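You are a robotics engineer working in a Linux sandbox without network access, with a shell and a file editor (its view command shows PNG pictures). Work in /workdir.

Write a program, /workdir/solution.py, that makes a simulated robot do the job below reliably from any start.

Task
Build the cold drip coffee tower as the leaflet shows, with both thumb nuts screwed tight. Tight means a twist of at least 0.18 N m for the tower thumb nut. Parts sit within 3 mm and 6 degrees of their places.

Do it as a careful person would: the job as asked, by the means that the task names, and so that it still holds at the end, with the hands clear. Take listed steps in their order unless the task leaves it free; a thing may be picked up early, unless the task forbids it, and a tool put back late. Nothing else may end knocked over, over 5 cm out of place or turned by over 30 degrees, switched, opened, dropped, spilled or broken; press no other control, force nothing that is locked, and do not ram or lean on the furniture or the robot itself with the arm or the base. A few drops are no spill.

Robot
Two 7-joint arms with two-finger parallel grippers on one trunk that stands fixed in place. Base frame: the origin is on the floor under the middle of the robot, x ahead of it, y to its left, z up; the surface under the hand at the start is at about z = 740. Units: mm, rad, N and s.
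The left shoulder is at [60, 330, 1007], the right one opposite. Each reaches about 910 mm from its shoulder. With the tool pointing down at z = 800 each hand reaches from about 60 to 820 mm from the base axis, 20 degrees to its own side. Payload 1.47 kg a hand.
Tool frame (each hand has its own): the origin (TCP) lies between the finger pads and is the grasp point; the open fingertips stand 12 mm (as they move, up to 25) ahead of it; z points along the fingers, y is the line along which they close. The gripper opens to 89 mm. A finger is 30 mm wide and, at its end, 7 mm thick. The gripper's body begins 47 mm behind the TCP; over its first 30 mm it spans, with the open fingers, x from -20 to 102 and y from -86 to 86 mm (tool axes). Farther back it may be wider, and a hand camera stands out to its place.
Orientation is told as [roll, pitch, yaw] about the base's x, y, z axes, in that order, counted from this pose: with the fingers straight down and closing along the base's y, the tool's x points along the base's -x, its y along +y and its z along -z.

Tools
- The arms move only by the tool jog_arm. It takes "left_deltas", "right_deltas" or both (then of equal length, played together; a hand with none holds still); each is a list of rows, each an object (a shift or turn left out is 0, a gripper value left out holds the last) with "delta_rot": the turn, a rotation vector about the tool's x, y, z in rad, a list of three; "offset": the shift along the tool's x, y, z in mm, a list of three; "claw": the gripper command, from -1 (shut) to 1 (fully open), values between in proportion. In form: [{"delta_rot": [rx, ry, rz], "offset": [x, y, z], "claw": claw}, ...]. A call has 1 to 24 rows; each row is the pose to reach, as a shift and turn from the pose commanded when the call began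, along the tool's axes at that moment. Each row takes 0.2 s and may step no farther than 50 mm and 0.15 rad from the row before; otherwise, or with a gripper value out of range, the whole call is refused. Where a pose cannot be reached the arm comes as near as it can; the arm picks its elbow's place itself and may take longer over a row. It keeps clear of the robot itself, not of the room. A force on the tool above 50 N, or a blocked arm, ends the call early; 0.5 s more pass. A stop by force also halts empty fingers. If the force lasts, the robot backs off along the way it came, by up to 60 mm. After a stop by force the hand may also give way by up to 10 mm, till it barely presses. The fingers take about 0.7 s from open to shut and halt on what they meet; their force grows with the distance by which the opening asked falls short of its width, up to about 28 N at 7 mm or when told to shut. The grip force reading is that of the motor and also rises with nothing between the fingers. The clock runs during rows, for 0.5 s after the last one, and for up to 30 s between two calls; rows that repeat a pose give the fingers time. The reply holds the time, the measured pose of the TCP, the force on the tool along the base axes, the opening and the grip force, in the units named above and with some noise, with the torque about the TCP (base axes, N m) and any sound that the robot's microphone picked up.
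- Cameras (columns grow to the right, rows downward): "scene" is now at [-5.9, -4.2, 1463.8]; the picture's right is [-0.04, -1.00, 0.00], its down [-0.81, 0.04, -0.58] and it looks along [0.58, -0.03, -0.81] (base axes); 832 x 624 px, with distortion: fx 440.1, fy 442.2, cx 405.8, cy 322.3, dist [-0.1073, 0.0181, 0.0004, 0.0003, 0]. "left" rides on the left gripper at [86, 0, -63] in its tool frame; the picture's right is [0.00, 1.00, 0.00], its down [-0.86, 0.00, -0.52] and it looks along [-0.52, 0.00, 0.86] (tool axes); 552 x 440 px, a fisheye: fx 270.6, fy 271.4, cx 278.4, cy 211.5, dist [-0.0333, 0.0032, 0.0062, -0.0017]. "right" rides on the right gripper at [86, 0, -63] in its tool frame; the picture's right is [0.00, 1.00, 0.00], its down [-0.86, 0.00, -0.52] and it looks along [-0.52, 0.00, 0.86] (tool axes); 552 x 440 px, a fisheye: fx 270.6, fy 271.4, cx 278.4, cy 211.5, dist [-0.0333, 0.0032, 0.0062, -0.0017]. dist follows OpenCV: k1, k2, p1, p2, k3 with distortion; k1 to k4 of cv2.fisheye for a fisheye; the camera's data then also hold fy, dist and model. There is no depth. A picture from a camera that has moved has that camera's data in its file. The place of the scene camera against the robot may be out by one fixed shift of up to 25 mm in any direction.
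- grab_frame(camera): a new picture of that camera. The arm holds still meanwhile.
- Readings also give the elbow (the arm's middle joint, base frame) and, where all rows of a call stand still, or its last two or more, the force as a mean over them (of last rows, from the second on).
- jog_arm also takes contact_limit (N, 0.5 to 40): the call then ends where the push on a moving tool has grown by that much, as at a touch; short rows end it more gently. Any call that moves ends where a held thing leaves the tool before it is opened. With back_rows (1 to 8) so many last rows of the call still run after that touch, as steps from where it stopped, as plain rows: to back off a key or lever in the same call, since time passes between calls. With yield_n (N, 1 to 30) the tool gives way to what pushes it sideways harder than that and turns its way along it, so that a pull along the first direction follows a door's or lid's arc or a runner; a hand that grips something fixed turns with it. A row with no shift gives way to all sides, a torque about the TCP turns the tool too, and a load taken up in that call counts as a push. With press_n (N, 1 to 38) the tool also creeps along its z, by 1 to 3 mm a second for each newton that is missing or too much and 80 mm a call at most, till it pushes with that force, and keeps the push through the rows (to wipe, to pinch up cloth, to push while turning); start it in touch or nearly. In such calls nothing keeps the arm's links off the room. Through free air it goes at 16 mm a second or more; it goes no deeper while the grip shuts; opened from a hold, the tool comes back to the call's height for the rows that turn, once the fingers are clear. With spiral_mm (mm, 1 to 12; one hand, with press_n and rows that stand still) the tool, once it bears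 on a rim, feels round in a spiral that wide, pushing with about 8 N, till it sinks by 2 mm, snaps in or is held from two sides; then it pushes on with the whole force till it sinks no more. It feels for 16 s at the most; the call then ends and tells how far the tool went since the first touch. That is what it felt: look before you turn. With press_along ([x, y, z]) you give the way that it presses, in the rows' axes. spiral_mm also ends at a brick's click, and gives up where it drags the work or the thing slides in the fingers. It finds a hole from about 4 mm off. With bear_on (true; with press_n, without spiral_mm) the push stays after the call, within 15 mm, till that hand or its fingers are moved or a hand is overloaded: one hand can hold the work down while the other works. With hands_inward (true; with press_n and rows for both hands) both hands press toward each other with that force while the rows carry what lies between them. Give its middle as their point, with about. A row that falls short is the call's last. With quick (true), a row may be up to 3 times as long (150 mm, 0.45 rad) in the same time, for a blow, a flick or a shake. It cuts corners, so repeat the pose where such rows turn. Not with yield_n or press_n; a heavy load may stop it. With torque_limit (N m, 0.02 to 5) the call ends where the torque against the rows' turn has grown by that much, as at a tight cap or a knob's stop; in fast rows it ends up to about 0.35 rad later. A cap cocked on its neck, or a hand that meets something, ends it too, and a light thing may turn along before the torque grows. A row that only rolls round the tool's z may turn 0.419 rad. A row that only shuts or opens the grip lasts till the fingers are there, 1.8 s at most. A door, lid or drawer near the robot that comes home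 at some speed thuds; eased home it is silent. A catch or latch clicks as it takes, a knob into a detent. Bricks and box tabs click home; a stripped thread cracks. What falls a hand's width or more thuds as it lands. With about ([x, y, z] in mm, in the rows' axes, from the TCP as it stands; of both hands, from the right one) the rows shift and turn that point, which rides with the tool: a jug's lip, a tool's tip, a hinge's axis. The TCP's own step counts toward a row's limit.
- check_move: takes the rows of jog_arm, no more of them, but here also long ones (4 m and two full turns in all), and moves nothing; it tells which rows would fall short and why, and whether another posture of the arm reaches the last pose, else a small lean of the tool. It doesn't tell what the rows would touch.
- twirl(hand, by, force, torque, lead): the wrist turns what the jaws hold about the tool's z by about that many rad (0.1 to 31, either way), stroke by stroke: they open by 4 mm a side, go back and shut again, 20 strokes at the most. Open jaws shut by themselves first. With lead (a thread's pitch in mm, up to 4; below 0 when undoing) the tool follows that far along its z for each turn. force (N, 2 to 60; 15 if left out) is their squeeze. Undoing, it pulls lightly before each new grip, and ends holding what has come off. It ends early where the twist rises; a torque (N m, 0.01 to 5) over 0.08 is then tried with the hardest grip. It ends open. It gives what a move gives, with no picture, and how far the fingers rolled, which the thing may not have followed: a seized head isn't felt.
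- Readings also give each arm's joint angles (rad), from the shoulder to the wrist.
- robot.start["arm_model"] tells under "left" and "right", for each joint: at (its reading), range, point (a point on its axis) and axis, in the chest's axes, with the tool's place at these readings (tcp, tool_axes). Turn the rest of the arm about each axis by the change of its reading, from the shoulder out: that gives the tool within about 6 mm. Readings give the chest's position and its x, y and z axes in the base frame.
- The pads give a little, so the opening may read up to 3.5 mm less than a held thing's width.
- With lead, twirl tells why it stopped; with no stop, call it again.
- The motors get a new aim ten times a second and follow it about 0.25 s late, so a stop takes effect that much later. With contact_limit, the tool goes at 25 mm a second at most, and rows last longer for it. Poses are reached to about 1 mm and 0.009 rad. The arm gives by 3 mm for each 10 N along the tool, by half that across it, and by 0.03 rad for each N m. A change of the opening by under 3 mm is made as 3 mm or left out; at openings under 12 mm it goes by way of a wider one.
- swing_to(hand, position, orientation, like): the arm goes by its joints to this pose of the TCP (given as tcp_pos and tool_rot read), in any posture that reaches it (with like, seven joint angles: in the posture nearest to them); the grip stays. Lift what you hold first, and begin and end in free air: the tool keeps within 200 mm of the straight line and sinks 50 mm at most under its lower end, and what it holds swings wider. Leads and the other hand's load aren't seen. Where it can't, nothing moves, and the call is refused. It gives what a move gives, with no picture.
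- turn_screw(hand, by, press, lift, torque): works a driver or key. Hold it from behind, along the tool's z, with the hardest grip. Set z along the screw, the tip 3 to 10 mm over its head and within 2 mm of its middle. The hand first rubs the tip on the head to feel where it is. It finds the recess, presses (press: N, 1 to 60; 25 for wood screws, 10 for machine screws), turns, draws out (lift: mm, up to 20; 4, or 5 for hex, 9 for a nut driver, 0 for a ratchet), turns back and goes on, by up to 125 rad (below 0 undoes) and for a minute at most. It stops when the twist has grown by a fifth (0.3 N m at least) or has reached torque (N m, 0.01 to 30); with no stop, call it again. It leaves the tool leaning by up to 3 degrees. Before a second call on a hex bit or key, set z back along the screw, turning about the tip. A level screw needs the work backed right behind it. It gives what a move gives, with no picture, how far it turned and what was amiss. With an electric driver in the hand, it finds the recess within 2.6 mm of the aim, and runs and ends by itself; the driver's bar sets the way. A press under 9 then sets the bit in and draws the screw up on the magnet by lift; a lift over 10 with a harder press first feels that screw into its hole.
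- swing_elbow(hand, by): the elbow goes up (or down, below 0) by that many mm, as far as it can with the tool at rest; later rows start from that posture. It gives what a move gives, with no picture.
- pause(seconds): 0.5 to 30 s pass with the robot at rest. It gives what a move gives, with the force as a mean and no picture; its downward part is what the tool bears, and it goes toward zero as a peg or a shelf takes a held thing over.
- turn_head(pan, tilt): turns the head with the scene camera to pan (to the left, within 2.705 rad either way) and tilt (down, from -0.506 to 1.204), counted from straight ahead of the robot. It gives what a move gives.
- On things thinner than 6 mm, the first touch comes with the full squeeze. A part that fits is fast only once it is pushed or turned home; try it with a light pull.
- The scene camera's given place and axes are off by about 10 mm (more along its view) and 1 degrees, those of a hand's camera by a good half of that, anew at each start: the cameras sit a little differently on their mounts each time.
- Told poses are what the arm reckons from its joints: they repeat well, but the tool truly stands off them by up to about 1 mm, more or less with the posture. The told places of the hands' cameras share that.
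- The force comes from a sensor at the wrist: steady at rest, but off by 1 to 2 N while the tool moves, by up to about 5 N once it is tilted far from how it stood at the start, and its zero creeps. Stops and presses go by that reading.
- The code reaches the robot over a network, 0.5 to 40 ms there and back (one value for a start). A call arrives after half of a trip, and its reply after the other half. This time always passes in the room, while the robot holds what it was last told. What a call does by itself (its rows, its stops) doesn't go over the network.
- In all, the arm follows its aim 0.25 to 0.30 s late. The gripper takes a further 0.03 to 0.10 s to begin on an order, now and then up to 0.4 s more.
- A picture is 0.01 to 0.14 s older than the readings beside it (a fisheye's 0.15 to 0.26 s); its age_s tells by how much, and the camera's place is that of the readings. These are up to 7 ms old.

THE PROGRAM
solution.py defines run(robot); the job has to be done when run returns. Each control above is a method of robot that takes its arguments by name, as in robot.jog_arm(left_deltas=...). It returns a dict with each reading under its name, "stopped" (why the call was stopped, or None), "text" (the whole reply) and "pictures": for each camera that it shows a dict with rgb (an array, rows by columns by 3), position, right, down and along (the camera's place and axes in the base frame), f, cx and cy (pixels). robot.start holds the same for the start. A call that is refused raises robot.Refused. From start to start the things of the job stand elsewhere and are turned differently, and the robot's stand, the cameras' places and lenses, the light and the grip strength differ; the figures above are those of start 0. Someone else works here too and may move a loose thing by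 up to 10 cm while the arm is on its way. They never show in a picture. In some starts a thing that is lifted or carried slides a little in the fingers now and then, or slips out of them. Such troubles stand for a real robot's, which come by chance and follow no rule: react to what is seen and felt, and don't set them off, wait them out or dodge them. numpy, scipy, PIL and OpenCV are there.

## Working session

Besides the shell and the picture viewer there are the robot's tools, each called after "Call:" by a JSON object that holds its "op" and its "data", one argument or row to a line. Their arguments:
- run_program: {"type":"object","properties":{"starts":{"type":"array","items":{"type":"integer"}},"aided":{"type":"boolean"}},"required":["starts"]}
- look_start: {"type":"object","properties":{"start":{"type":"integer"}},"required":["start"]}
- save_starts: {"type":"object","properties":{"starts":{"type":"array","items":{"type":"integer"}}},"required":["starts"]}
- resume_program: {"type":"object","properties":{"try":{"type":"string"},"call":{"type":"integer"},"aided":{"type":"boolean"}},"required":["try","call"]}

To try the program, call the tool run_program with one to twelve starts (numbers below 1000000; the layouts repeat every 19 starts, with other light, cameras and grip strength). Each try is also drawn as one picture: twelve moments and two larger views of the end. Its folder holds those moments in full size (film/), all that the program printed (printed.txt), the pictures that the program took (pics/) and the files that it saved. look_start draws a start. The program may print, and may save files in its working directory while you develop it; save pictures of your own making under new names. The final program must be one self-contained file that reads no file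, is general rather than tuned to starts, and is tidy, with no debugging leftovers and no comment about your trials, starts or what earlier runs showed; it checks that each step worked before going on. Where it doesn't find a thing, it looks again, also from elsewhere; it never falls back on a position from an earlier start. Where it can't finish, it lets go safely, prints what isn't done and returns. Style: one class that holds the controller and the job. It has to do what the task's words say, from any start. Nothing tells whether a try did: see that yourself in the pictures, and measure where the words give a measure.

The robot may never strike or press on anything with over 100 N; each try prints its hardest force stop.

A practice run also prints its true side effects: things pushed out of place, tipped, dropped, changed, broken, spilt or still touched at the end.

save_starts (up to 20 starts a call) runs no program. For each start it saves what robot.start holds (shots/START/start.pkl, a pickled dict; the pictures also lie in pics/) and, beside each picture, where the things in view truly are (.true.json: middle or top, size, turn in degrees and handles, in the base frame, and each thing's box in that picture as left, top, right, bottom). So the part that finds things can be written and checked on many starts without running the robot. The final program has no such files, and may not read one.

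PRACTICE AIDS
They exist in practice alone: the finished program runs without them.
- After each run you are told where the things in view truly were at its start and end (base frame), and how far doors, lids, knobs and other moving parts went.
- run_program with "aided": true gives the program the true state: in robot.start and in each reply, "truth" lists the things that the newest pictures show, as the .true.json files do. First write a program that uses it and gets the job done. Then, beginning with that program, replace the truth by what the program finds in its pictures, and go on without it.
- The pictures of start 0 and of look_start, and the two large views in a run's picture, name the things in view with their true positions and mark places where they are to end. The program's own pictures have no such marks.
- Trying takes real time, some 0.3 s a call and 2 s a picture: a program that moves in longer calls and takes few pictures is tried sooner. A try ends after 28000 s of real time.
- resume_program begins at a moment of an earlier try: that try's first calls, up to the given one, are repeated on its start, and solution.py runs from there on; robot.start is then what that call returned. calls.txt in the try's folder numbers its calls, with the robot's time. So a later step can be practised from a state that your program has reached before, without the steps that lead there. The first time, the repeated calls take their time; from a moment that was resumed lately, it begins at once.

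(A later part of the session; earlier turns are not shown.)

Call:
{"op": "run_program", "data": {
  "starts": [39,49,50,51,52,54,55,75,43,46,41,42],
  "aided": true
}}

```text
start 39: the program ran to its end; ended at 1339 s after 525 calls; force stops 0; side effects: none; picture: runs/025_start39/film.png
truly, at the start (base frame, mm): drip tower base middle [610.0, -150.0, 842.0], turned -90.0 degrees; coffee beaker middle [741.0, -90.0, 767.0], turned 9.0 degrees; beaker funnel middle [833.0, 97.0, 747.0], turned 129.0 degrees; amber filter cup middle [457.0, -496.0, 761.0], turned 77.0 degrees; mesh basket middle [423.0, -407.0, 758.0], turned -177.0 degrees; spreader lid middle [495.0, -635.0, 748.0], turned 69.0 degrees; brass drip nozzle middle [487.0, -293.0, 756.0], turned 12.0 degrees; blue water flask middle [483.0, -203.0, 771.0], turned 39.0 degrees; wooden flask lid middle [574.0, -482.0, 775.0], turned -85.0 degrees; tower post middle [557.0, 59.0, 787.0], turned -153.0 degrees; tower post middle [509.0, -6.0, 777.0], turned -65.0 degrees; tower post middle [440.0, 7.0, 777.0], turned 72.0 degrees; tower post middle [392.0, 216.0, 777.0], turned -94.0 degrees; tower plate middle [563.0, 125.0, 745.0], turned -91.0 degrees; tower plate middle [673.0, -507.0, 745.0], turned -107.0 degrees; tower thumb nut middle [462.0, 262.0, 747.0], turned 75.0 degrees
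truly, at the end (base frame, mm): drip tower base middle [610.0, -150.0, 842.0], turned -89.0 degrees; coffee beaker middle [611.0, -151.0, 783.0], turned 122.0 degrees; beaker funnel middle [610.0, -151.0, 812.0], turned 151.0 degrees; amber filter cup middle [612.0, -151.0, 860.0], turned 78.0 degrees; mesh basket middle [612.0, -151.0, 872.0], turned -170.0 degrees; spreader lid middle [611.0, -151.0, 893.0], turned 69.0 degrees; brass drip nozzle middle [611.0, -150.0, 930.0], turned 13.0 degrees; blue water flask middle [611.0, -149.0, 966.0], turned 38.0 degrees; wooden flask lid middle [612.0, -149.0, 1004.0], turned -85.0 degrees; tower post middle [611.0, -216.0, 799.0], turned -153.0 degrees; tower post middle [610.0, -84.0, 884.0], turned -67.0 degrees; tower post middle [610.0, -85.0, 799.0], turned 145.0 degrees; tower post middle [611.0, -216.0, 884.0], turned -91.0 degrees; tower plate middle [611.0, -150.0, 842.0], turned -89.0 degrees; tower plate middle [611.0, -150.0, 927.0], turned -89.0 degrees; tower thumb nut middle [609.0, -84.0, 939.0], turned 54.0 degrees
bea fun pos pos pla cup bas spr pos pos pla nut nut Setback: the fingers missed the nut
nut noz fla lid The tower is built and both nuts are tight.

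start 49: the program ran to its end; ended at 1747 s after 683 calls; force stops 0; side effects: none; picture: runs/025_start49/film.png
truly, at the start (base frame, mm): drip tower base middle [482.0, 121.0, 842.0], turned 14.0 degrees; coffee beaker middle [316.0, 181.0, 767.0], turned -72.0 degrees; beaker funnel middle [472.0, 464.0, 747.0], turned -70.0 degrees; amber filter cup middle [472.0, -18.0, 761.0], turned 4.0 degrees; mesh basket middle [335.0, -414.0, 758.0], turned -170.0 degrees; spreader lid middle [333.0, -282.0, 748.0], turned -116.0 degrees; brass drip nozzle middle [347.0, -218.0, 754.0], turned 24.0 degrees; blue water flask middle [365.0, -17.0, 771.0], turned 131.0 degrees; wooden flask lid middle [460.0, -237.0, 775.0], turned -103.0 degrees; tower post middle [341.0, 406.0, 777.0], turned -120.0 degrees; tower post middle [624.0, 373.0, 750.0], turned -86.0 degrees; tower post middle [528.0, 267.0, 789.0], turned 114.0 degrees; tower post middle [336.0, 102.0, 777.0], turned -112.0 degrees; tower plate middle [375.0, 287.0, 745.0], turned -15.0 degrees; tower plate middle [580.0, -295.0, 745.0], turned -93.0 degrees; tower thumb nut middle [654.0, 321.0, 747.0], turned -171.0 degrees
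truly, at the end (base frame, mm): drip tower base middle [483.0, 122.0, 842.0], turned 13.0 degrees; coffee beaker middle [482.0, 122.0, 783.0], turned -72.0 degrees; beaker funnel middle [482.0, 123.0, 812.0], turned -68.0 degrees; amber filter cup middle [483.0, 122.0, 860.0], turned -12.0 degrees; mesh basket middle [482.0, 122.0, 872.0], turned -167.0 degrees; spreader lid middle [483.0, 122.0, 893.0], turned -114.0 degrees; brass drip nozzle middle [483.0, 122.0, 930.0], turned 25.0 degrees; blue water flask middle [483.0, 122.0, 966.0], turned 126.0 degrees; wooden flask lid middle [483.0, 122.0, 1004.0], turned -99.0 degrees; tower post middle [547.0, 137.0, 799.0], turned -107.0 degrees; tower post middle [418.0, 106.0, 799.0], turned 71.0 degrees; tower post middle [419.0, 106.0, 884.0], turned -112.0 degrees; tower plate middle [483.0, 122.0, 927.0], turned 14.0 degrees; tower plate middle [483.0, 122.0, 842.0], turned -167.0 degrees; tower thumb nut middle [418.0, 106.0, 939.0], turned 167.0 degrees; tower thumb nut middle [547.0, 137.0, 939.0], turned -154.0 degrees
bea fun pos pos pla cup Setback: the cup slipped out of the fingers
cup Setback: the cup is no longer where it was
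cup bas spr pos pos pla nut nut noz fla lid The tower is built and both nuts are tight.

start 50: the program ran to its end; ended at 1176 s after 438 calls; force stops 0; side effects: none; picture: runs/025_start50/film.png
truly, at the start (base frame, mm): drip tower base middle [622.0, 54.0, 842.0], turned -86.0 degrees; coffee beaker middle [470.0, 55.0, 767.0], turned 173.0 degrees; beaker funnel middle [399.0, 148.0, 747.0], turned -66.0 degrees; amber filter cup middle [505.0, -60.0, 761.0], turned -39.0 degrees; mesh basket middle [434.0, -384.0, 758.0], turned 96.0 degrees; spreader lid middle [374.0, -261.0, 748.0], turned -16.0 degrees; brass drip nozzle middle [376.0, 0.0, 756.0], turned -16.0 degrees; blue water flask middle [719.0, -311.0, 771.0], turned -100.0 degrees; wooden flask lid middle [538.0, -286.0, 775.0], turned -62.0 degrees; tower post middle [540.0, 439.0, 777.0], turned 117.0 degrees; tower post middle [490.0, 297.0, 777.0], turned 158.0 degrees; tower post middle [719.0, 218.0, 777.0], turned -107.0 degrees; tower post middle [474.0, 157.0, 777.0], turned -179.0 degrees; tower plate middle [544.0, 257.0, 745.0], turned -97.0 degrees; tower plate middle [678.0, -159.0, 745.0], turned -86.0 degrees; tower thumb nut middle [742.0, 393.0, 747.0], turned -26.0 degrees
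truly, at the end (base frame, mm): drip tower base middle [622.0, 53.0, 842.0], turned -87.0 degrees; coffee beaker middle [623.0, 54.0, 783.0], turned 177.0 degrees; beaker funnel middle [622.0, 54.0, 812.0], turned -51.0 degrees; amber filter cup middle [623.0, 54.0, 860.0], turned -36.0 degrees; mesh basket middle [622.0, 53.0, 872.0], turned 98.0 degrees; spreader lid middle [622.0, 54.0, 893.0], turned -14.0 degrees; brass drip nozzle middle [622.0, 53.0, 930.0], turned -15.0 degrees; blue water flask middle [622.0, 54.0, 966.0], turned -109.0 degrees; wooden flask lid middle [621.0, 54.0, 1004.0], turned -82.0 degrees; tower post middle [618.0, 120.0, 799.0], turned 166.0 degrees; tower post middle [618.0, 120.0, 884.0], turned 161.0 degrees; tower post middle [626.0, -12.0, 884.0], turned -104.0 degrees; tower post middle [626.0, -12.0, 799.0], turned 166.0 degrees; tower plate middle [623.0, 53.0, 842.0], turned -87.0 degrees; tower plate middle [623.0, 54.0, 927.0], turned -87.0 degrees; tower thumb nut middle [626.0, -12.0, 939.0], turned -37.0 degrees
bea fun pos pos pla cup bas spr pos pos pla nut nut noz fla lid The tower is built and both nuts are tight.

start 51: the program ran to its end; ended at 1238 s after 473 calls; force stops 0; side effects: none; picture: runs/025_start51/film.png
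truly, at the start (base frame, mm): drip tower base middle [531.0, 26.0, 842.0], turned -97.0 degrees; coffee beaker middle [405.0, 420.0, 767.0], turned 126.0 degrees; beaker funnel middle [682.0, 36.0, 747.0], turned -66.0 degrees; amber filter cup middle [392.0, -294.0, 761.0], turned 125.0 degrees; mesh basket middle [604.0, -135.0, 758.0], turned 145.0 degrees; spreader lid middle [399.0, -55.0, 748.0], turned 108.0 degrees; brass drip nozzle middle [509.0, -481.0, 756.0], turned -40.0 degrees; blue water flask middle [500.0, -211.0, 770.0], turned -176.0 degrees; wooden flask lid middle [478.0, -404.0, 775.0], turned -94.0 degrees; tower post middle [687.0, 125.0, 777.0], turned -69.0 degrees; tower post middle [699.0, 161.0, 777.0], turned 89.0 degrees; tower post middle [626.0, 243.0, 789.0], turned -117.0 degrees; tower post middle [707.0, -132.0, 777.0], turned -79.0 degrees; tower plate middle [420.0, 232.0, 745.0], turned -123.0 degrees; tower plate middle [646.0, -431.0, 745.0], turned -78.0 degrees; tower thumb nut middle [549.0, 250.0, 747.0], turned 97.0 degrees
truly, at the end (base frame, mm): drip tower base middle [531.0, 26.0, 842.0], turned -97.0 degrees; coffee beaker middle [531.0, 26.0, 783.0], turned 129.0 degrees; beaker funnel middle [530.0, 26.0, 812.0], turned -62.0 degrees; amber filter cup middle [532.0, 27.0, 860.0], turned 127.0 degrees; mesh basket middle [531.0, 26.0, 872.0], turned 148.0 degrees; spreader lid middle [532.0, 25.0, 893.0], turned 103.0 degrees; brass drip nozzle middle [531.0, 26.0, 930.0], turned -36.0 degrees; blue water flask middle [531.0, 26.0, 966.0], turned -166.0 degrees; wooden flask lid middle [531.0, 26.0, 1004.0], turned -90.0 degrees; tower post middle [522.0, -39.0, 884.0], turned -65.0 degrees; tower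 post middle [539.0, 92.0, 799.0], turned 46.0 degrees; tower post middle [522.0, -39.0, 799.0], turned -129.0 degrees; tower post middle [540.0, 92.0, 884.0], turned -81.0 degrees; tower plate middle [532.0, 27.0, 842.0], turned -97.0 degrees; tower plate middle [531.0, 26.0, 927.0], turned -98.0 degrees; tower thumb nut middle [522.0, -39.0, 939.0], turned 82.0 degrees
bea fun pos pos pla cup bas spr Setback: the fingers missed the spreader
spr pos pos pla nut nut noz fla lid The tower is built and both nuts are tight.

start 52: the program ran to its end; ended at 1411 s after 553 calls; force stops 0; side effects: none; picture: runs/025_start52/film.png
truly, at the start (base frame, mm): drip tower base middle [452.0, 74.0, 842.0], turned 85.0 degrees; coffee beaker middle [325.0, 240.0, 767.0], turned 79.0 degrees; beaker funnel middle [278.0, 374.0, 747.0], turned -175.0 degrees; amber filter cup middle [297.0, -40.0, 761.0], turned -143.0 degrees; mesh basket middle [314.0, -265.0, 758.0], turned 54.0 degrees; spreader lid middle [383.0, -392.0, 748.0], turned 156.0 degrees; brass drip nozzle middle [499.0, -83.0, 759.0], turned -101.0 degrees; blue water flask middle [496.0, -204.0, 766.0], turned 91.0 degrees; wooden flask lid middle [408.0, -221.0, 775.0], turned -100.0 degrees; tower post middle [341.0, 506.0, 777.0], turned 76.0 degrees; tower post middle [404.0, 429.0, 787.0], turned -13.0 degrees; tower post middle [318.0, 430.0, 777.0], turned -81.0 degrees; tower post middle [452.0, 270.0, 777.0], turned -70.0 degrees; tower plate middle [433.0, 461.0, 745.0], turned -98.0 degrees; tower plate middle [576.0, -202.0, 745.0], turned -94.0 degrees; tower thumb nut middle [462.0, 244.0, 747.0], turned -151.0 degrees
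truly, at the end (base frame, mm): drip tower base middle [452.0, 75.0, 842.0], turned 85.0 degrees; coffee beaker middle [451.0, 75.0, 783.0], turned 74.0 degrees; beaker funnel middle [451.0, 75.0, 812.0], turned -157.0 degrees; amber filter cup middle [452.0, 74.0, 860.0], turned -148.0 degrees; mesh basket middle [452.0, 75.0, 872.0], turned 50.0 degrees; spreader lid middle [453.0, 75.0, 893.0], turned 152.0 degrees; brass drip nozzle middle [452.0, 76.0, 930.0], turned -126.0 degrees; blue water flask middle [452.0, 75.0, 966.0], turned 176.0 degrees; wooden flask lid middle [452.0, 75.0, 1004.0], turned -103.0 degrees; tower post middle [446.0, 9.0, 884.0], turned 67.0 degrees; tower post middle [446.0, 8.0, 799.0], turned -18.0 degrees; tower post middle [457.0, 140.0, 884.0], turned -89.0 degrees; tower post middle [457.0, 141.0, 799.0], turned -86.0 degrees; tower plate middle [452.0, 74.0, 842.0], turned -95.0 degrees; tower plate middle [452.0, 76.0, 927.0], turned -95.0 degrees; tower thumb nut middle [457.0, 140.0, 939.0], turned -176.0 degrees
bea fun pos pos pla Setback: the fingers missed the plate
pla cup bas spr pos pos pla nut nut noz fla Setback: the flask does not sit as it should
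lid The tower is built and both nuts are tight.

start 54: the program ran to its end; ended at 1422 s after 572 calls; force stops 0; side effects: none; picture: runs/025_start54/film.png
truly, at the start (base frame, mm): drip tower base middle [641.0, 50.0, 842.0], turned -9.0 degrees; coffee beaker middle [728.0, 176.0, 767.0], turned -83.0 degrees; beaker funnel middle [497.0, 421.0, 747.0], turned -98.0 degrees; amber filter cup middle [425.0, 163.0, 761.0], turned 29.0 degrees; mesh basket middle [550.0, -437.0, 758.0], turned 22.0 degrees; spreader lid middle [446.0, -226.0, 748.0], turned -149.0 degrees; brass drip nozzle middle [622.0, -189.0, 756.0], turned 39.0 degrees; blue water flask middle [384.0, -348.0, 771.0], turned 45.0 degrees; wooden flask lid middle [542.0, -352.0, 775.0], turned -90.0 degrees; tower post middle [616.0, 416.0, 777.0], turned -63.0 degrees; tower post middle [467.0, 334.0, 777.0], turned 119.0 degrees; tower post middle [405.0, 453.0, 777.0], turned -86.0 degrees; tower post middle [636.0, 469.0, 777.0], turned 75.0 degrees; tower plate middle [519.0, 241.0, 745.0], turned -92.0 degrees; tower plate middle [656.0, -356.0, 745.0], turned 113.0 degrees; tower thumb nut middle [575.0, 277.0, 747.0], turned 87.0 degrees
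truly, at the end (base frame, mm): drip tower base middle [564.0, 63.0, 842.0], turned -10.0 degrees; coffee beaker middle [564.0, 64.0, 783.0], turned -80.0 degrees; beaker funnel middle [564.0, 65.0, 812.0], turned -96.0 degrees; amber filter cup middle [564.0, 63.0, 860.0], turned 30.0 degrees; brass drip nozzle middle [564.0, 64.0, 930.0], turned 41.0 degrees; blue water flask middle [565.0, 63.0, 966.0], turned 47.0 degrees; wooden flask lid middle [565.0, 64.0, 1004.0], turned -88.0 degrees; tower post middle [499.0, 74.0, 799.0], turned 144.0 degrees; tower post middle [629.0, 52.0, 799.0], turned -39.0 degrees; tower post middle [499.0, 74.0, 884.0], turned 78.0 degrees; tower plate middle [564.0, 63.0, 927.0], turned -10.0 degrees; tower plate middle [565.0, 63.0, 842.0], turned 170.0 degrees; tower thumb nut middle [499.0, 74.0, 939.0], turned -23.0 degrees; drilled wooden block middle [542.0, -284.0, 751.0], turned -90.0 degrees
bea fun pos pos pla cup bas spr Setback: the fingers missed the spreader
spr pos pos pla nut nut noz fla lid The tower is built and both nuts are tight.

start 55: the program ran to its end; ended at 1208 s after 464 calls; force stops 0; side effects: none; picture: runs/025_start55/film.png
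truly, at the start (base frame, mm): drip tower base middle [446.0, 2.0, 842.0], turned 70.0 degrees; coffee beaker middle [343.0, 253.0, 767.0], turned -133.0 degrees; beaker funnel middle [355.0, 432.0, 747.0], turned -136.0 degrees; amber filter cup middle [324.0, -16.0, 761.0], turned -178.0 degrees; mesh basket middle [660.0, -75.0, 758.0], turned 151.0 degrees; spreader lid middle [488.0, -407.0, 748.0], turned 27.0 degrees; brass drip nozzle middle [332.0, -361.0, 756.0], turned -147.0 degrees; blue water flask middle [619.0, -271.0, 781.0], turned 68.0 degrees; wooden flask lid middle [434.0, -308.0, 775.0], turned -86.0 degrees; tower post middle [447.0, 414.0, 777.0], turned -21.0 degrees; tower post middle [540.0, 154.0, 777.0], turned -162.0 degrees; tower post middle [686.0, 310.0, 777.0], turned -17.0 degrees; tower post middle [556.0, 467.0, 777.0], turned 67.0 degrees; tower plate middle [594.0, 66.0, 745.0], turned -80.0 degrees; tower plate middle [632.0, -340.0, 745.0], turned 107.0 degrees; tower thumb nut middle [386.0, 539.0, 747.0], turned -57.0 degrees
truly, at the end (base frame, mm): drip tower base middle [446.0, 3.0, 842.0], turned 71.0 degrees; coffee beaker middle [445.0, 3.0, 783.0], turned -130.0 degrees; beaker funnel middle [445.0, 2.0, 812.0], turned -133.0 degrees; amber filter cup middle [446.0, 2.0, 860.0], turned 175.0 degrees; mesh basket middle [445.0, 3.0, 872.0], turned 153.0 degrees; spreader lid middle [446.0, 3.0, 893.0], turned 30.0 degrees; brass drip nozzle middle [446.0, 3.0, 930.0], turned -143.0 degrees; blue water flask middle [446.0, 3.0, 966.0], turned 71.0 degrees; wooden flask lid middle [445.0, 2.0, 1004.0], turned -83.0 degrees; tower post middle [467.0, 64.0, 799.0], turned -10.0 degrees; tower post middle [424.0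, -60.0, 799.0], turned 109.0 degrees; tower post middle [468.0, 65.0, 884.0], turned -12.0 degrees; tower post middle [424.0, -60.0, 884.0], turned 69.0 degrees; tower plate middle [446.0, 3.0, 842.0], turned -109.0 degrees; tower plate middle [446.0, 3.0, 927.0], turned 71.0 degrees; tower thumb nut middle [467.0, 65.0, 939.0], turned -72.0 degrees
bea fun pos pos pla cup bas spr pos pos pla nut nut noz fla lid The tower is built and both nuts are tight.

start 75: the program ran to its end; ended at 1595 s after 589 calls; force stops 0; side effects: none; picture: runs/025_start75/film.png
truly, at the start (base frame, mm): drip tower base middle [636.0, -18.0, 842.0], turned -87.0 degrees; coffee beaker middle [608.0, 233.0, 767.0], turned -31.0 degrees; beaker funnel middle [527.0, -27.0, 747.0], turned -142.0 degrees; amber filter cup middle [504.0, -118.0, 761.0], turned 142.0 degrees; mesh basket middle [462.0, -283.0, 758.0], turned -26.0 degrees; spreader lid middle [572.0, -518.0, 748.0], turned -105.0 degrees; brass drip nozzle middle [809.0, -120.0, 766.0], turned -89.0 degrees; blue water flask middle [731.0, -261.0, 781.0], turned -86.0 degrees; wooden flask lid middle [591.0, -379.0, 775.0], turned -75.0 degrees; tower post middle [469.0, 249.0, 777.0], turned -32.0 degrees; tower post middle [485.0, 203.0, 777.0], turned -10.0 degrees; tower post middle [546.0, 16.0, 777.0], turned -176.0 degrees; tower post middle [692.0, 386.0, 777.0], turned -112.0 degrees; tower plate middle [791.0, -86.0, 745.0], turned -93.0 degrees; tower plate middle [713.0, -344.0, 745.0], turned -115.0 degrees; tower thumb nut middle [594.0, 119.0, 747.0], turned 36.0 degrees
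truly, at the end (base frame, mm): drip tower base middle [635.0, -18.0, 842.0], turned -87.0 degrees; coffee beaker middle [636.0, -17.0, 783.0], turned -28.0 degrees; beaker funnel middle [637.0, -17.0, 812.0], turned -139.0 degrees; amber filter cup middle [635.0, -18.0, 860.0], turned 142.0 degrees; mesh basket middle [636.0, -17.0, 872.0], turned -24.0 degrees; spreader lid middle [635.0, -17.0, 893.0], turned -100.0 degrees; brass drip nozzle middle [635.0, -18.0, 930.0], turned -96.0 degrees; blue water flask middle [635.0, -18.0, 966.0], turned -82.0 degrees; wooden flask lid middle [635.0, -18.0, 1004.0], turned -72.0 degrees; tower post middle [631.0, 48.0, 799.0], turned 49.0 degrees; tower post middle [638.0, -84.0, 799.0], turned -141.0 degrees; tower post middle [638.0, -83.0, 884.0], turned -173.0 degrees; tower post middle [632.0, 48.0, 884.0], turned -109.0 degrees; tower plate middle [635.0, -18.0, 927.0], turned -87.0 degrees; tower plate middle [635.0, -17.0, 842.0], turned -86.0 degrees; tower thumb nut middle [638.0, -84.0, 939.0], turned 20.0 degrees
bea fun pos pos pla cup Setback: the fingers missed the cup
cup bas spr pos pos pla nut nut noz fla lid The tower is built and both nuts are tight.

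start 43: the program ran to its end; ended at 1545 s after 594 calls; force stops 0; side effects: none; picture: runs/025_start43/film.png
truly, at the start (base frame, mm): drip tower base middle [685.0, 16.0, 842.0], turned -128.0 degrees; coffee beaker middle [558.0, 214.0, 767.0], turned 50.0 degrees; beaker funnel middle [537.0, 67.0, 747.0], turned -86.0 degrees; amber filter cup middle [483.0, -471.0, 761.0], turned 83.0 degrees; mesh basket middle [459.0, -180.0, 758.0], turned -176.0 degrees; spreader lid middle [465.0, -345.0, 748.0], turned 81.0 degrees; brass drip nozzle middle [507.0, -22.0, 756.0], turned 128.0 degrees; blue water flask middle [672.0, -272.0, 781.0], turned -168.0 degrees; wooden flask lid middle [555.0, -332.0, 775.0], turned -89.0 degrees; tower post middle [395.0, 318.0, 777.0], turned 164.0 degrees; tower post middle [754.0, 190.0, 777.0], turned 16.0 degrees; tower post middle [649.0, 201.0, 750.0], turned 93.0 degrees; tower post middle [532.0, 479.0, 787.0], turned 144.0 degrees; tower plate middle [520.0, 458.0, 745.0], turned 79.0 degrees; tower plate middle [675.0, -343.0, 745.0], turned -88.0 degrees; tower thumb nut middle [483.0, 234.0, 747.0], turned 84.0 degrees
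truly, at the end (base frame, mm): drip tower base middle [572.0, -51.0, 842.0], turned -148.0 degrees; coffee beaker middle [573.0, -52.0, 783.0], turned 49.0 degrees; beaker funnel middle [572.0, -52.0, 812.0], turned -82.0 degrees; amber filter cup middle [572.0, -51.0, 860.0], turned 81.0 degrees; mesh basket middle [572.0, -51.0, 872.0], turned -177.0 degrees; spreader lid middle [572.0, -52.0, 893.0], turned 79.0 degrees; brass drip nozzle middle [572.0, -51.0, 930.0], turned 128.0 degrees; blue water flask middle [572.0, -51.0, 966.0], turned -170.0 degrees; wooden flask lid middle [573.0, -51.0, 1004.0], turned -89.0 degrees; tower post middle [628.0, -16.0, 799.0], turned -119.0 degrees; tower post middle [516.0, -87.0, 884.0], turned 13.0 degrees; tower post middle [628.0, -16.0, 884.0], turned 21.0 degrees; tower post middle [516.0, -87.0, 799.0], turned -173.0 degrees; tower plate middle [572.0, -52.0, 842.0], turned 32.0 degrees; tower plate middle [572.0, -52.0, 927.0], turned -147.0 degrees; tower thumb nut middle [516.0, -87.0, 939.0], turned 68.0 degrees
bea Setback: the fingers missed the funnel
bea fun pos pos pla Setback: the plate slipped out of the fingers
pla cup bas spr pos pos pla nut nut noz fla lid The tower is built and both nuts are tight.

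start 46: the program ran to its end; ended at 1404 s after 542 calls; force stops 0; side effects: none; picture: runs/025_start46/film.png
truly, at the start (base frame, mm): drip tower base middle [641.0, 102.0, 842.0], turned 89.0 degrees; coffee beaker middle [429.0, 435.0, 767.0], turned 45.0 degrees; beaker funnel middle [395.0, 146.0, 747.0], turned -81.0 degrees; amber filter cup middle [499.0, 75.0, 761.0], turned 79.0 degrees; mesh basket middle [360.0, -235.0, 758.0], turned -21.0 degrees; spreader lid middle [456.0, -419.0, 748.0], turned 96.0 degrees; brass drip nozzle middle [600.0, -358.0, 756.0], turned -126.0 degrees; blue water flask middle [557.0, -209.0, 770.0], turned -131.0 degrees; wooden flask lid middle [456.0, -273.0, 775.0], turned -107.0 degrees; tower post middle [384.0, 297.0, 777.0], turned -149.0 degrees; tower post middle [343.0, 210.0, 777.0], turned 127.0 degrees; tower post middle [581.0, 278.0, 777.0], turned 102.0 degrees; tower post middle [392.0, 75.0, 777.0], turned -21.0 degrees; tower plate middle [501.0, 214.0, 745.0], turned -74.0 degrees; tower plate middle [616.0, -154.0, 745.0], turned 82.0 degrees; tower thumb nut middle [733.0, 301.0, 747.0], turned -100.0 degrees
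truly, at the end (base frame, mm): drip tower base middle [641.0, 102.0, 842.0], turned 89.0 degrees; coffee beaker middle [641.0, 102.0, 783.0], turned 44.0 degrees; beaker funnel middle [641.0, 103.0, 812.0], turned -82.0 degrees; amber filter cup middle [642.0, 103.0, 860.0], turned 80.0 degrees; mesh basket middle [642.0, 102.0, 872.0], turned -30.0 degrees; spreader lid middle [642.0, 103.0, 893.0], turned 76.0 degrees; brass drip nozzle middle [641.0, 102.0, 930.0], turned -134.0 degrees; blue water flask middle [641.0, 102.0, 966.0], turned -112.0 degrees; wooden flask lid middle [641.0, 103.0, 1004.0], turned -110.0 degrees; tower post middle [642.0, 168.0, 799.0], turned -68.0 degrees; tower post middle [640.0, 36.0, 884.0], turned 126.0 degrees; tower post middle [643.0, 168.0, 884.0], turned 100.0 degrees; tower post middle [640.0, 36.0, 799.0], turned -92.0 degrees; tower plate middle [641.0, 103.0, 842.0], turned -91.0 degrees; tower plate middle [642.0, 102.0, 927.0], turned 89.0 degrees; tower thumb nut middle [640.0, 36.0, 939.0], turned -124.0 degrees
bea fun pos pos pla cup bas Setback: the basket slipped out of the fingers
bas spr pos pos pla nut nut noz Setback: the flask is no longer where it was
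noz fla lid Setback: the lid does not sit as it should
The tower is built and both nuts are tight.

start 41: the program ran to its end; ended at 2041 s after 841 calls; force stops 0; side effects: none; picture: runs/025_start41/film.png
truly, at the start (base frame, mm): drip tower base middle [749.0, 30.0, 842.0], turned 0.0 degrees; coffee beaker middle [428.0, 260.0, 767.0], turned 5.0 degrees; beaker funnel middle [394.0, 371.0, 747.0], turned 0.0 degrees; amber filter cup middle [404.0, -80.0, 761.0], turned -9.0 degrees; mesh basket middle [385.0, -388.0, 758.0], turned 167.0 degrees; spreader lid middle [505.0, -510.0, 748.0], turned 78.0 degrees; brass drip nozzle middle [463.0, 5.0, 756.0], turned 15.0 degrees; blue water flask middle [614.0, -245.0, 771.0], turned 94.0 degrees; wooden flask lid middle [528.0, -400.0, 775.0], turned -80.0 degrees; tower post middle [549.0, 396.0, 777.0], turned -97.0 degrees; tower post middle [525.0, 86.0, 777.0], turned -54.0 degrees; tower post middle [583.0, 143.0, 777.0], turned -24.0 degrees; tower post middle [368.0, 167.0, 777.0], turned -85.0 degrees; tower plate middle [529.0, 193.0, 745.0], turned -90.0 degrees; tower plate middle [591.0, -125.0, 745.0], turned -167.0 degrees; tower thumb nut middle [366.0, 88.0, 747.0], turned 170.0 degrees
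truly, at the end (base frame, mm): drip tower base middle [554.0, 34.0, 842.0], turned -2.0 degrees; coffee beaker middle [554.0, 34.0, 783.0], turned -1.0 degrees; beaker funnel middle [554.0, 35.0, 812.0], turned 70.0 degrees; amber filter cup middle [553.0, 34.0, 860.0], turned -11.0 degrees; mesh basket middle [554.0, 33.0, 872.0], turned 9.0 degrees; spreader lid middle [555.0, 33.0, 893.0], turned 76.0 degrees; brass drip nozzle middle [554.0, 34.0, 930.0], turned -92.0 degrees; blue water flask middle [554.0, 35.0, 966.0], turned 91.0 degrees; wooden flask lid middle [555.0, 34.0, 1004.0], turned -83.0 degrees; tower post middle [489.0, 36.0, 799.0], turned -77.0 degrees; tower post middle [489.0, 36.0, 884.0], turned -56.0 degrees; tower post middle [620.0, 31.0, 799.0], turned 2.0 degrees; tower plate middle [554.0, 34.0, 927.0], turned -2.0 degrees; tower plate middle [554.0, 34.0, 842.0], turned 178.0 degrees; tower thumb nut middle [488.0, 36.0, 939.0], turned 145.0 degrees; tower thumb nut middle [620.0, 31.0, 939.0], turned 29.0 degrees
bea Setback: the fingers missed the nozzle
bea fun Setback: the funnel slipped out of the fingers
fun pos pos pla cup bas Setback: the basket slipped out of the fingers
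bas spr pos pos pla nut nut noz fla lid The tower is built and both nuts are tight.

start 42: the program ran to its end; ended at 1452 s after 567 calls; force stops 0; side effects: none; picture: runs/025_start42/film.png
truly, at the start (base frame, mm): drip tower base middle [510.0, 4.0, 842.0], turned -90.0 degrees; coffee beaker middle [353.0, 40.0, 767.0], turned 147.0 degrees; beaker funnel middle [461.0, 403.0, 747.0], turned 84.0 degrees; amber filter cup middle [617.0, 17.0, 761.0], turned -85.0 degrees; mesh basket middle [392.0, -84.0, 758.0], turned -20.0 degrees; spreader lid middle [350.0, -367.0, 748.0], turned 138.0 degrees; brass drip nozzle middle [412.0, -445.0, 756.0], turned 23.0 degrees; blue water flask middle [364.0, -259.0, 771.0], turned -37.0 degrees; wooden flask lid middle [495.0, -331.0, 775.0], turned -76.0 degrees; tower post middle [586.0, 284.0, 750.0], turned -89.0 degrees; tower post middle [433.0, 202.0, 777.0], turned 38.0 degrees; tower post middle [431.0, 27.0, 777.0], turned -46.0 degrees; tower post middle [594.0, 72.0, 777.0], turned -131.0 degrees; tower plate middle [520.0, 249.0, 745.0], turned -78.0 degrees; tower plate middle [596.0, -282.0, 745.0], turned 81.0 degrees; tower thumb nut middle [326.0, 241.0, 747.0], turned 31.0 degrees
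truly, at the end (base frame, mm): drip tower base middle [510.0, 4.0, 842.0], turned -89.0 degrees; coffee beaker middle [510.0, 4.0, 783.0], turned 148.0 degrees; beaker funnel middle [510.0, 4.0, 812.0], turned 85.0 degrees; amber filter cup middle [510.0, 5.0, 860.0], turned -93.0 degrees; mesh basket middle [510.0, 5.0, 872.0], turned -18.0 degrees; spreader lid middle [510.0, 5.0, 893.0], turned 139.0 degrees; brass drip nozzle middle [511.0, 4.0, 930.0], turned 27.0 degrees; blue water flask middle [510.0, 4.0, 966.0], turned -35.0 degrees; wooden flask lid middle [510.0, 4.0, 1004.0], turned -75.0 degrees; tower post middle [509.0, 70.0, 884.0], turned -46.0 degrees; tower post middle [512.0, -62.0, 799.0], turned -54.0 degrees; tower post middle [512.0, -62.0, 884.0], turned -46.0 degrees; tower post middle [508.0, 70.0, 799.0], turned -143.0 degrees; tower plate middle [511.0, 4.0, 927.0], turned -88.0 degrees; tower plate middle [511.0, 4.0, 842.0], turned 91.0 degrees; tower thumb nut middle [512.0, -62.0, 939.0], turned 18.0 degrees
bea Setback: the fingers missed the beaker
bea fun pos pos pla cup bas spr pos pos Setback: the post slipped out of the fingers
pos pla nut nut Setback: the nut slipped out of the fingers
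nut noz fla lid The tower is built and both nuts are tight.
```

```bash
cd /workdir && cp solution.py good_025.py; for d in runs/025_*; do echo "-- $d"; grep -a "^??\|^!!\|^== [a-z]* [0-9]* -\?[0-9.]* call" $d/log.txt | awk '/^==/{s=$2; next} {print s": "$0}' | grep -v "built and" | cut -c1-170; done | head -150
```

```text
-- runs/025_start39
beaker: ?? TIGHT park 0.2 at [ 621.4 -150.1  906.6    3.2    0.2   -0. ] first 0.2 last 16.0 call 86
nut: ?? MOVED coffee beaker [ 611. -150.  783.] -> [ 610. -152.  783.] t0 call 368
nut: ?? MOVED beaker funnel [ 610. -150.  812.] -> [ 610. -152.  812.] t0 call 368
nut: !! Setback: the fingers missed the nut
-- runs/025_start41
beaker: !! Setback: the fingers missed the nozzle
funnel: !! Setback: the funnel slipped out of the fingers
basket: !! Setback: the basket slipped out of the fingers
basket: ?? MOVED amber filter cup [555.  33. 860.] -> [553.  34. 860.] t0 call 498
-- runs/025_start42
beaker: !! Setback: the fingers missed the beaker
beaker: ?? MOVED coffee beaker [353.  40. 767.] -> [333.  89. 767.] t0 call 52
basket: ?? MOVED amber filter cup [511.   3. 860.] -> [510.   5. 860.] t0 call 257
post: !! Setback: the post slipped out of the fingers
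post: ?? MOVED tower post [586. 284. 750.] -> [561. 282. 756.] t80 call 319
nut: ?? MOVED tower post [510. -62. 884.] -> [512. -62. 884.] t0 call 429
nut: !! Setback: the nut slipped out of the fingers
nut: ?? MOVED spreader lid [510.   3. 893.] -> [510.   5. 893.] t0 call 503
-- runs/025_start43
beaker: !! Setback: the fingers missed the funnel
beaker: ?? MOVED beaker funnel [537.  67. 747.] -> [496.  96. 747.] t0 call 52
plate: !! Setback: the plate slipped out of the fingers
-- runs/025_start46
basket: !! Setback: the basket slipped out of the fingers
plate: ?? MOVED blue water flask [ 557. -209.  770.] -> [ 536. -203.  770.] t34 call 334
nut: ?? TIGHT pick 0.0 at [743.  447.6 844.6   1.2  -0.   -0. ] first 16.0 last 0.0 call 375
nut: ?? TIGHT insert 1.9 at [739.5 447.2 844.9   1.2   0.    0. ] first 1.9 last 16.0 call 382
nozzle: !! Setback: the flask is no longer where it was
lid: !! Setback: the lid does not sit as it should
-- runs/025_start49
post: ?? MOVED tower post [418. 105. 799.] -> [418. 107. 799.] t0 call 132
cup: !! Setback: the cup slipped out of the fingers
cup: !! Setback: the cup is no longer where it was
cup: ?? MOVED amber filter cup [563.   0. 761.] -> [574. -21. 764.] t90 call 270
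post: ?? MOVED tower post [336. 102. 777.] -> [299.  80. 750.] t90 call 415
-- runs/025_start50
-- runs/025_start51
: ?? MOVED tower post [687. 125. 777.] -> [699. 161. 777.] t0 call 6
: ?? MOVED tower post [699. 161. 777.] -> [687. 125. 777.] t0 call 8
: ?? MOVED tower post [687. 125. 777.] -> [699. 161. 777.] t0 call 8
: ?? MOVED tower post [699. 161. 777.] -> [687. 125. 777.] t0 call 10
: ?? MOVED tower post [687. 125. 777.] -> [699. 161. 777.] t0 call 10
: ?? MOVED tower post [699. 161. 777.] -> [687. 125. 777.] t0 call 12
: ?? MOVED tower post [687. 125. 777.] -> [699. 161. 777.] t0 call 12
: ?? MOVED tower post [699. 161. 777.] -> [687. 125. 777.] t0 call 14
: ?? MOVED tower post [687. 125. 777.] -> [699. 161. 777.] t0 call 14
: ?? MOVED tower post [699. 161. 777.] -> [687. 125. 777.] t0 call 16
: ?? MOVED tower post [687. 125. 777.] -> [699. 161. 777.] t0 call 16
: ?? MOVED tower post [699. 161. 777.] -> [687. 125. 777.] t0 call 18
: ?? MOVED tower post [687. 125. 777.] -> [699. 161. 777.] t0 call 18
: ?? MOVED tower post [699. 161. 777.] -> [687. 125. 777.] t0 call 20
: ?? MOVED tower post [687. 125. 777.] -> [699. 161. 777.] t0 call 20
: ?? MOVED tower post [699. 161. 777.] -> [687. 125. 777.] t0 call 24
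: ?? MOVED tower post [687. 125. 777.] -> [699. 161. 777.] t0 call 24
: ?? MOVED tower post [699. 161. 777.] -> [687. 125. 777.] t0 call 26
: ?? MOVED tower post [687. 125. 777.] -> [699. 161. 777.] t0 call 26
: ?? MOVED tower post [699. 161. 777.] -> [687. 125. 777.] t0 call 28
: ?? MOVED tower post [687. 125. 777.] -> [699. 161. 777.] t0 call 28
: ?? MOVED tower post [699. 161. 777.] -> [687. 125. 777.] t0 call 30
: ?? MOVED tower post [687. 125. 777.] -> [699. 161. 777.] t0 call 30
: ?? MOVED tower post [699. 161. 777.] -> [687. 125. 777.] t0 call 32
: ?? MOVED tower post [687. 125. 777.] -> [699. 161. 777.] t0 call 32
: ?? MOVED tower post [699. 161. 777.] -> [687. 125. 777.] t0 call 34
: ?? MOVED tower post [687. 125. 777.] -> [699. 161. 777.] t0 call 34
: ?? MOVED tower post [699. 161. 777.] -> [687. 125. 777.] t0 call 36
: ?? MOVED tower post [687. 125. 777.] -> [699. 161. 777.] t0 call 36
: ?? MOVED tower post [699. 161. 777.] -> [687. 125. 777.] t0 call 38
: ?? MOVED tower post [687. 125. 777.] -> [699. 161. 777.] t0 call 38
beaker: ?? MOVED tower post [699. 161. 777.] -> [687. 125. 777.] t0 call 44
beaker: ?? MOVED tower post [687. 125. 777.] -> [699. 161. 777.] t0 call 44
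beaker: ?? MOVED tower post [699. 161. 777.] -> [687. 125. 777.] t0 call 50
beaker: ?? MOVED tower post [687. 125. 777.] -> [699. 161. 777.] t0 call 50
beaker: ?? MOVED tower post [699. 161. 777.] -> [687. 125. 777.] t0 call 53
beaker: ?? MOVED tower post [687. 125. 777.] -> [699. 161. 777.] t0 call 53
beaker: ?? MOVED tower post [699. 161. 777.] -> [687. 125. 777.] t0 call 58
beaker: ?? MOVED tower post [687. 125. 777.] -> [699. 161. 777.] t0 call 58
funnel: ?? MOVED tower post [699. 161. 777.] -> [687. 125. 777.] t0 call 64
funnel: ?? MOVED tower post [687. 125. 777.] -> [699. 161. 777.] t0 call 64
funnel: ?? MOVED tower post [699. 161. 777.] -> [687. 125. 777.] t0 call 70
funnel: ?? MOVED tower post [687. 125. 777.] -> [699. 161. 777.] t0 call 70
funnel: ?? MOVED tower post [699. 161. 777.] -> [687. 125. 777.] t0 call 72
funnel: ?? MOVED tower post [687. 125. 777.] -> [699. 161. 777.] t0 call 72
funnel: ?? MOVED tower post [699. 161. 777.] -> [687. 125. 777.] t0 call 78
funnel: ?? MOVED tower post [687. 125. 777.] -> [699. 161. 777.] t0 call 78
post: ?? MOVED tower post [699. 161. 777.] -> [687. 125. 777.] t0 call 84
post: ?? MOVED tower post [687. 125. 777.] -> [699. 161. 777.] t0 call 84
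post: ?? MOVED tower post [699. 161. 777.] -> [687. 125. 777.] t0 call 91
post: ?? MOVED tower post [687. 125. 777.] -> [699. 161. 777.] t0 call 91
post: ?? MOVED tower post [699. 161. 777.] -> [687. 125. 777.] t0 call 93
post: ?? MOVED tower post [687. 125. 777.] -> [699. 161. 777.] t0 call 93
post: ?? MOVED tower post [699. 161. 777.] -> [687. 125. 777.] t0 call 95
post: ?? MOVED tower post [687. 125. 777.] -> [699. 161. 777.] t0 call 95
post: ?? MOVED tower post [699. 161. 777.] -> [687. 125. 777.] t0 call 103
post: ?? MOVED tower post [687. 125. 777.] -> [699. 161. 777.] t0 call 103
post: ?? MOVED tower post [699. 161. 777.] -> [687. 125. 777.] t0 call 110
post: ?? MOVED tower post [687. 125. 777.] -> [699. 161. 777.] t0 call 110
post: ?? MOVED tower post [699. 161. 777.] -> [687. 125. 777.] t0 call 117
spreader: !! Setback: the fingers missed the spreader
spreader: ?? MOVED tower thumb nut [549. 250. 747.] -> [567. 306. 747.] t0 call 224
spreader: ?? MOVED tower thumb nut [567. 306. 747.] -> [549. 250. 747.] t0 call 226
spreader: ?? MOVED tower thumb nut [549. 250. 747.] -> [567. 306. 747.] t0 call 260
spreader: ?? MOVED tower thumb nut [567. 306. 747.] -> [549. 250. 747.] t0 call 262
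spreader: ?? MOVED tower thumb nut [549. 250. 747.] -> [567. 306. 747.] t0 call 262
spreader: ?? MOVED tower thumb nut [567. 306. 747.] -> [549. 250. 747.] t0 call 267
spreader: ?? MOVED tower thumb nut [549. 250. 747.] -> [567. 306. 747.] t0 call 267
post: ?? MOVED tower thumb nut [567. 306. 747.] -> [549. 250. 747.] t0 call 273
post: ?? MOVED tower thumb nut [549. 250. 747.] -> [567. 306. 747.] t0 call 280
post: ?? MOVED tower thumb nut [567. 306. 747.] -> [549. 250. 747.] t0 call 282
post: ?? MOVED tower thumb nut [549. 250. 747.] -> [567. 306. 747.] t0 call 282
post: ?? MOVED tower thumb nut [567. 306. 747.] -> [549. 250. 747.] t0 call 284
post: ?? MOVED tower thumb nut [549. 250. 747.] -> [567. 306. 747.] t0 call 284
post: ?? MOVED tower thumb nut [567. 306. 747.] -> [549. 250. 747.] t0 call 292
nut: ?? MOVED tower thumb nut [549. 250. 747.] -> [567. 306. 747.] t0 call 357
-- runs/025_start52
funnel: ?? TIGHT park 1.9 at [453.4  69.6 877.3   1.9  -0.2   0. ] first 1.9 last 16.0 call 80
plate: !! Setback: the fingers missed the plate
flask: !! Setback: the flask does not sit as it should
-- runs/025_start54
: ?? MOVED tower post [616. 416. 777.] -> [636. 469. 777.] t0 call 6
: ?? MOVED tower post [636. 469. 777.] -> [616. 416. 777.] t0 call 8
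: ?? MOVED tower post [616. 416. 777.] -> [636. 469. 777.] t0 call 8
: ?? MOVED tower post [636. 469. 777.] -> [616. 416. 777.] t0 call 10
: ?? MOVED tower post [616. 416. 777.] -> [636. 469. 777.] t0 call 10
: ?? MOVED tower post [636. 469. 777.] -> [616. 416. 777.] t0 call 12
: ?? MOVED tower post [616. 416. 777.] -> [636. 469. 777.] t0 call 12
: ?? MOVED tower post [636. 469. 777.] -> [616. 416. 777.] t0 call 14
: ?? MOVED tower post [616. 416. 777.] -> [636. 469. 777.] t0 call 14
: ?? MOVED tower post [636. 469. 777.] -> [616. 416. 777.] t0 call 16
: ?? MOVED tower post [616. 416. 777.] -> [636. 469. 777.] t0 call 16
: ?? MOVED tower post [636. 469. 777.] -> [616. 416. 777.] t0 call 18
: ?? MOVED tower post [616. 416. 777.] -> [636. 469. 777.] t0 call 18
: ?? MOVED tower post [636. 469. 777.] -> [616. 416. 777.] t0 call 20
: ?? MOVED tower post [616. 416. 777.] -> [636. 469. 777.] t0 call 20
: ?? MOVED tower post [636. 469. 777.] -> [616. 416. 777.] t0 call 24
: ?? MOVED tower post [616. 416. 777.] -> [636. 469. 777.] t0 call 24
: ?? MOVED tower post [636. 469. 777.] -> [616. 416. 777.] t0 call 26
: ?? MOVED tower post [616. 416. 777.] -> [636. 469. 777.] t0 call 26
: ?? MOVED tower post [636. 469. 777.] -> [616. 416. 777.] t0 call 28
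: ?? MOVED tower post [616. 416. 777.] -> [636. 469. 777.] t0 call 28
: ?? MOVED tower post [636. 469. 777.] -> [616. 416. 777.] t0 call 30
: ?? MOVED tower post [616. 416. 777.] -> [636. 469. 777.] t0 call 30
: ?? MOVED tower post [636. 469. 777.] -> [616. 416. 777.] t0 call 32
: ?? MOVED tower post [616. 416. 777.] -> [636. 469. 777.] t0 call 32
: ?? MOVED tower post [636. 469. 777.] -> [616. 416. 777.] t0 call 34
: ?? MOVED tower post [616. 416. 777.] -> [636. 469. 777.] t0 call 34
: ?? MOVED tower post [636. 469. 777.] -> [616. 416. 777.] t0 call 36
: ?? MOVED tower post [616. 416. 777.] -> [636. 469. 777.] t0 call 36
: ?? MOVED tower post [636. 469. 777.] -> [616. 416. 777.] t0 call 38
: ?? MOVED tower post [616. 416. 777.] -> [636. 469. 777.] t0 call 38
```

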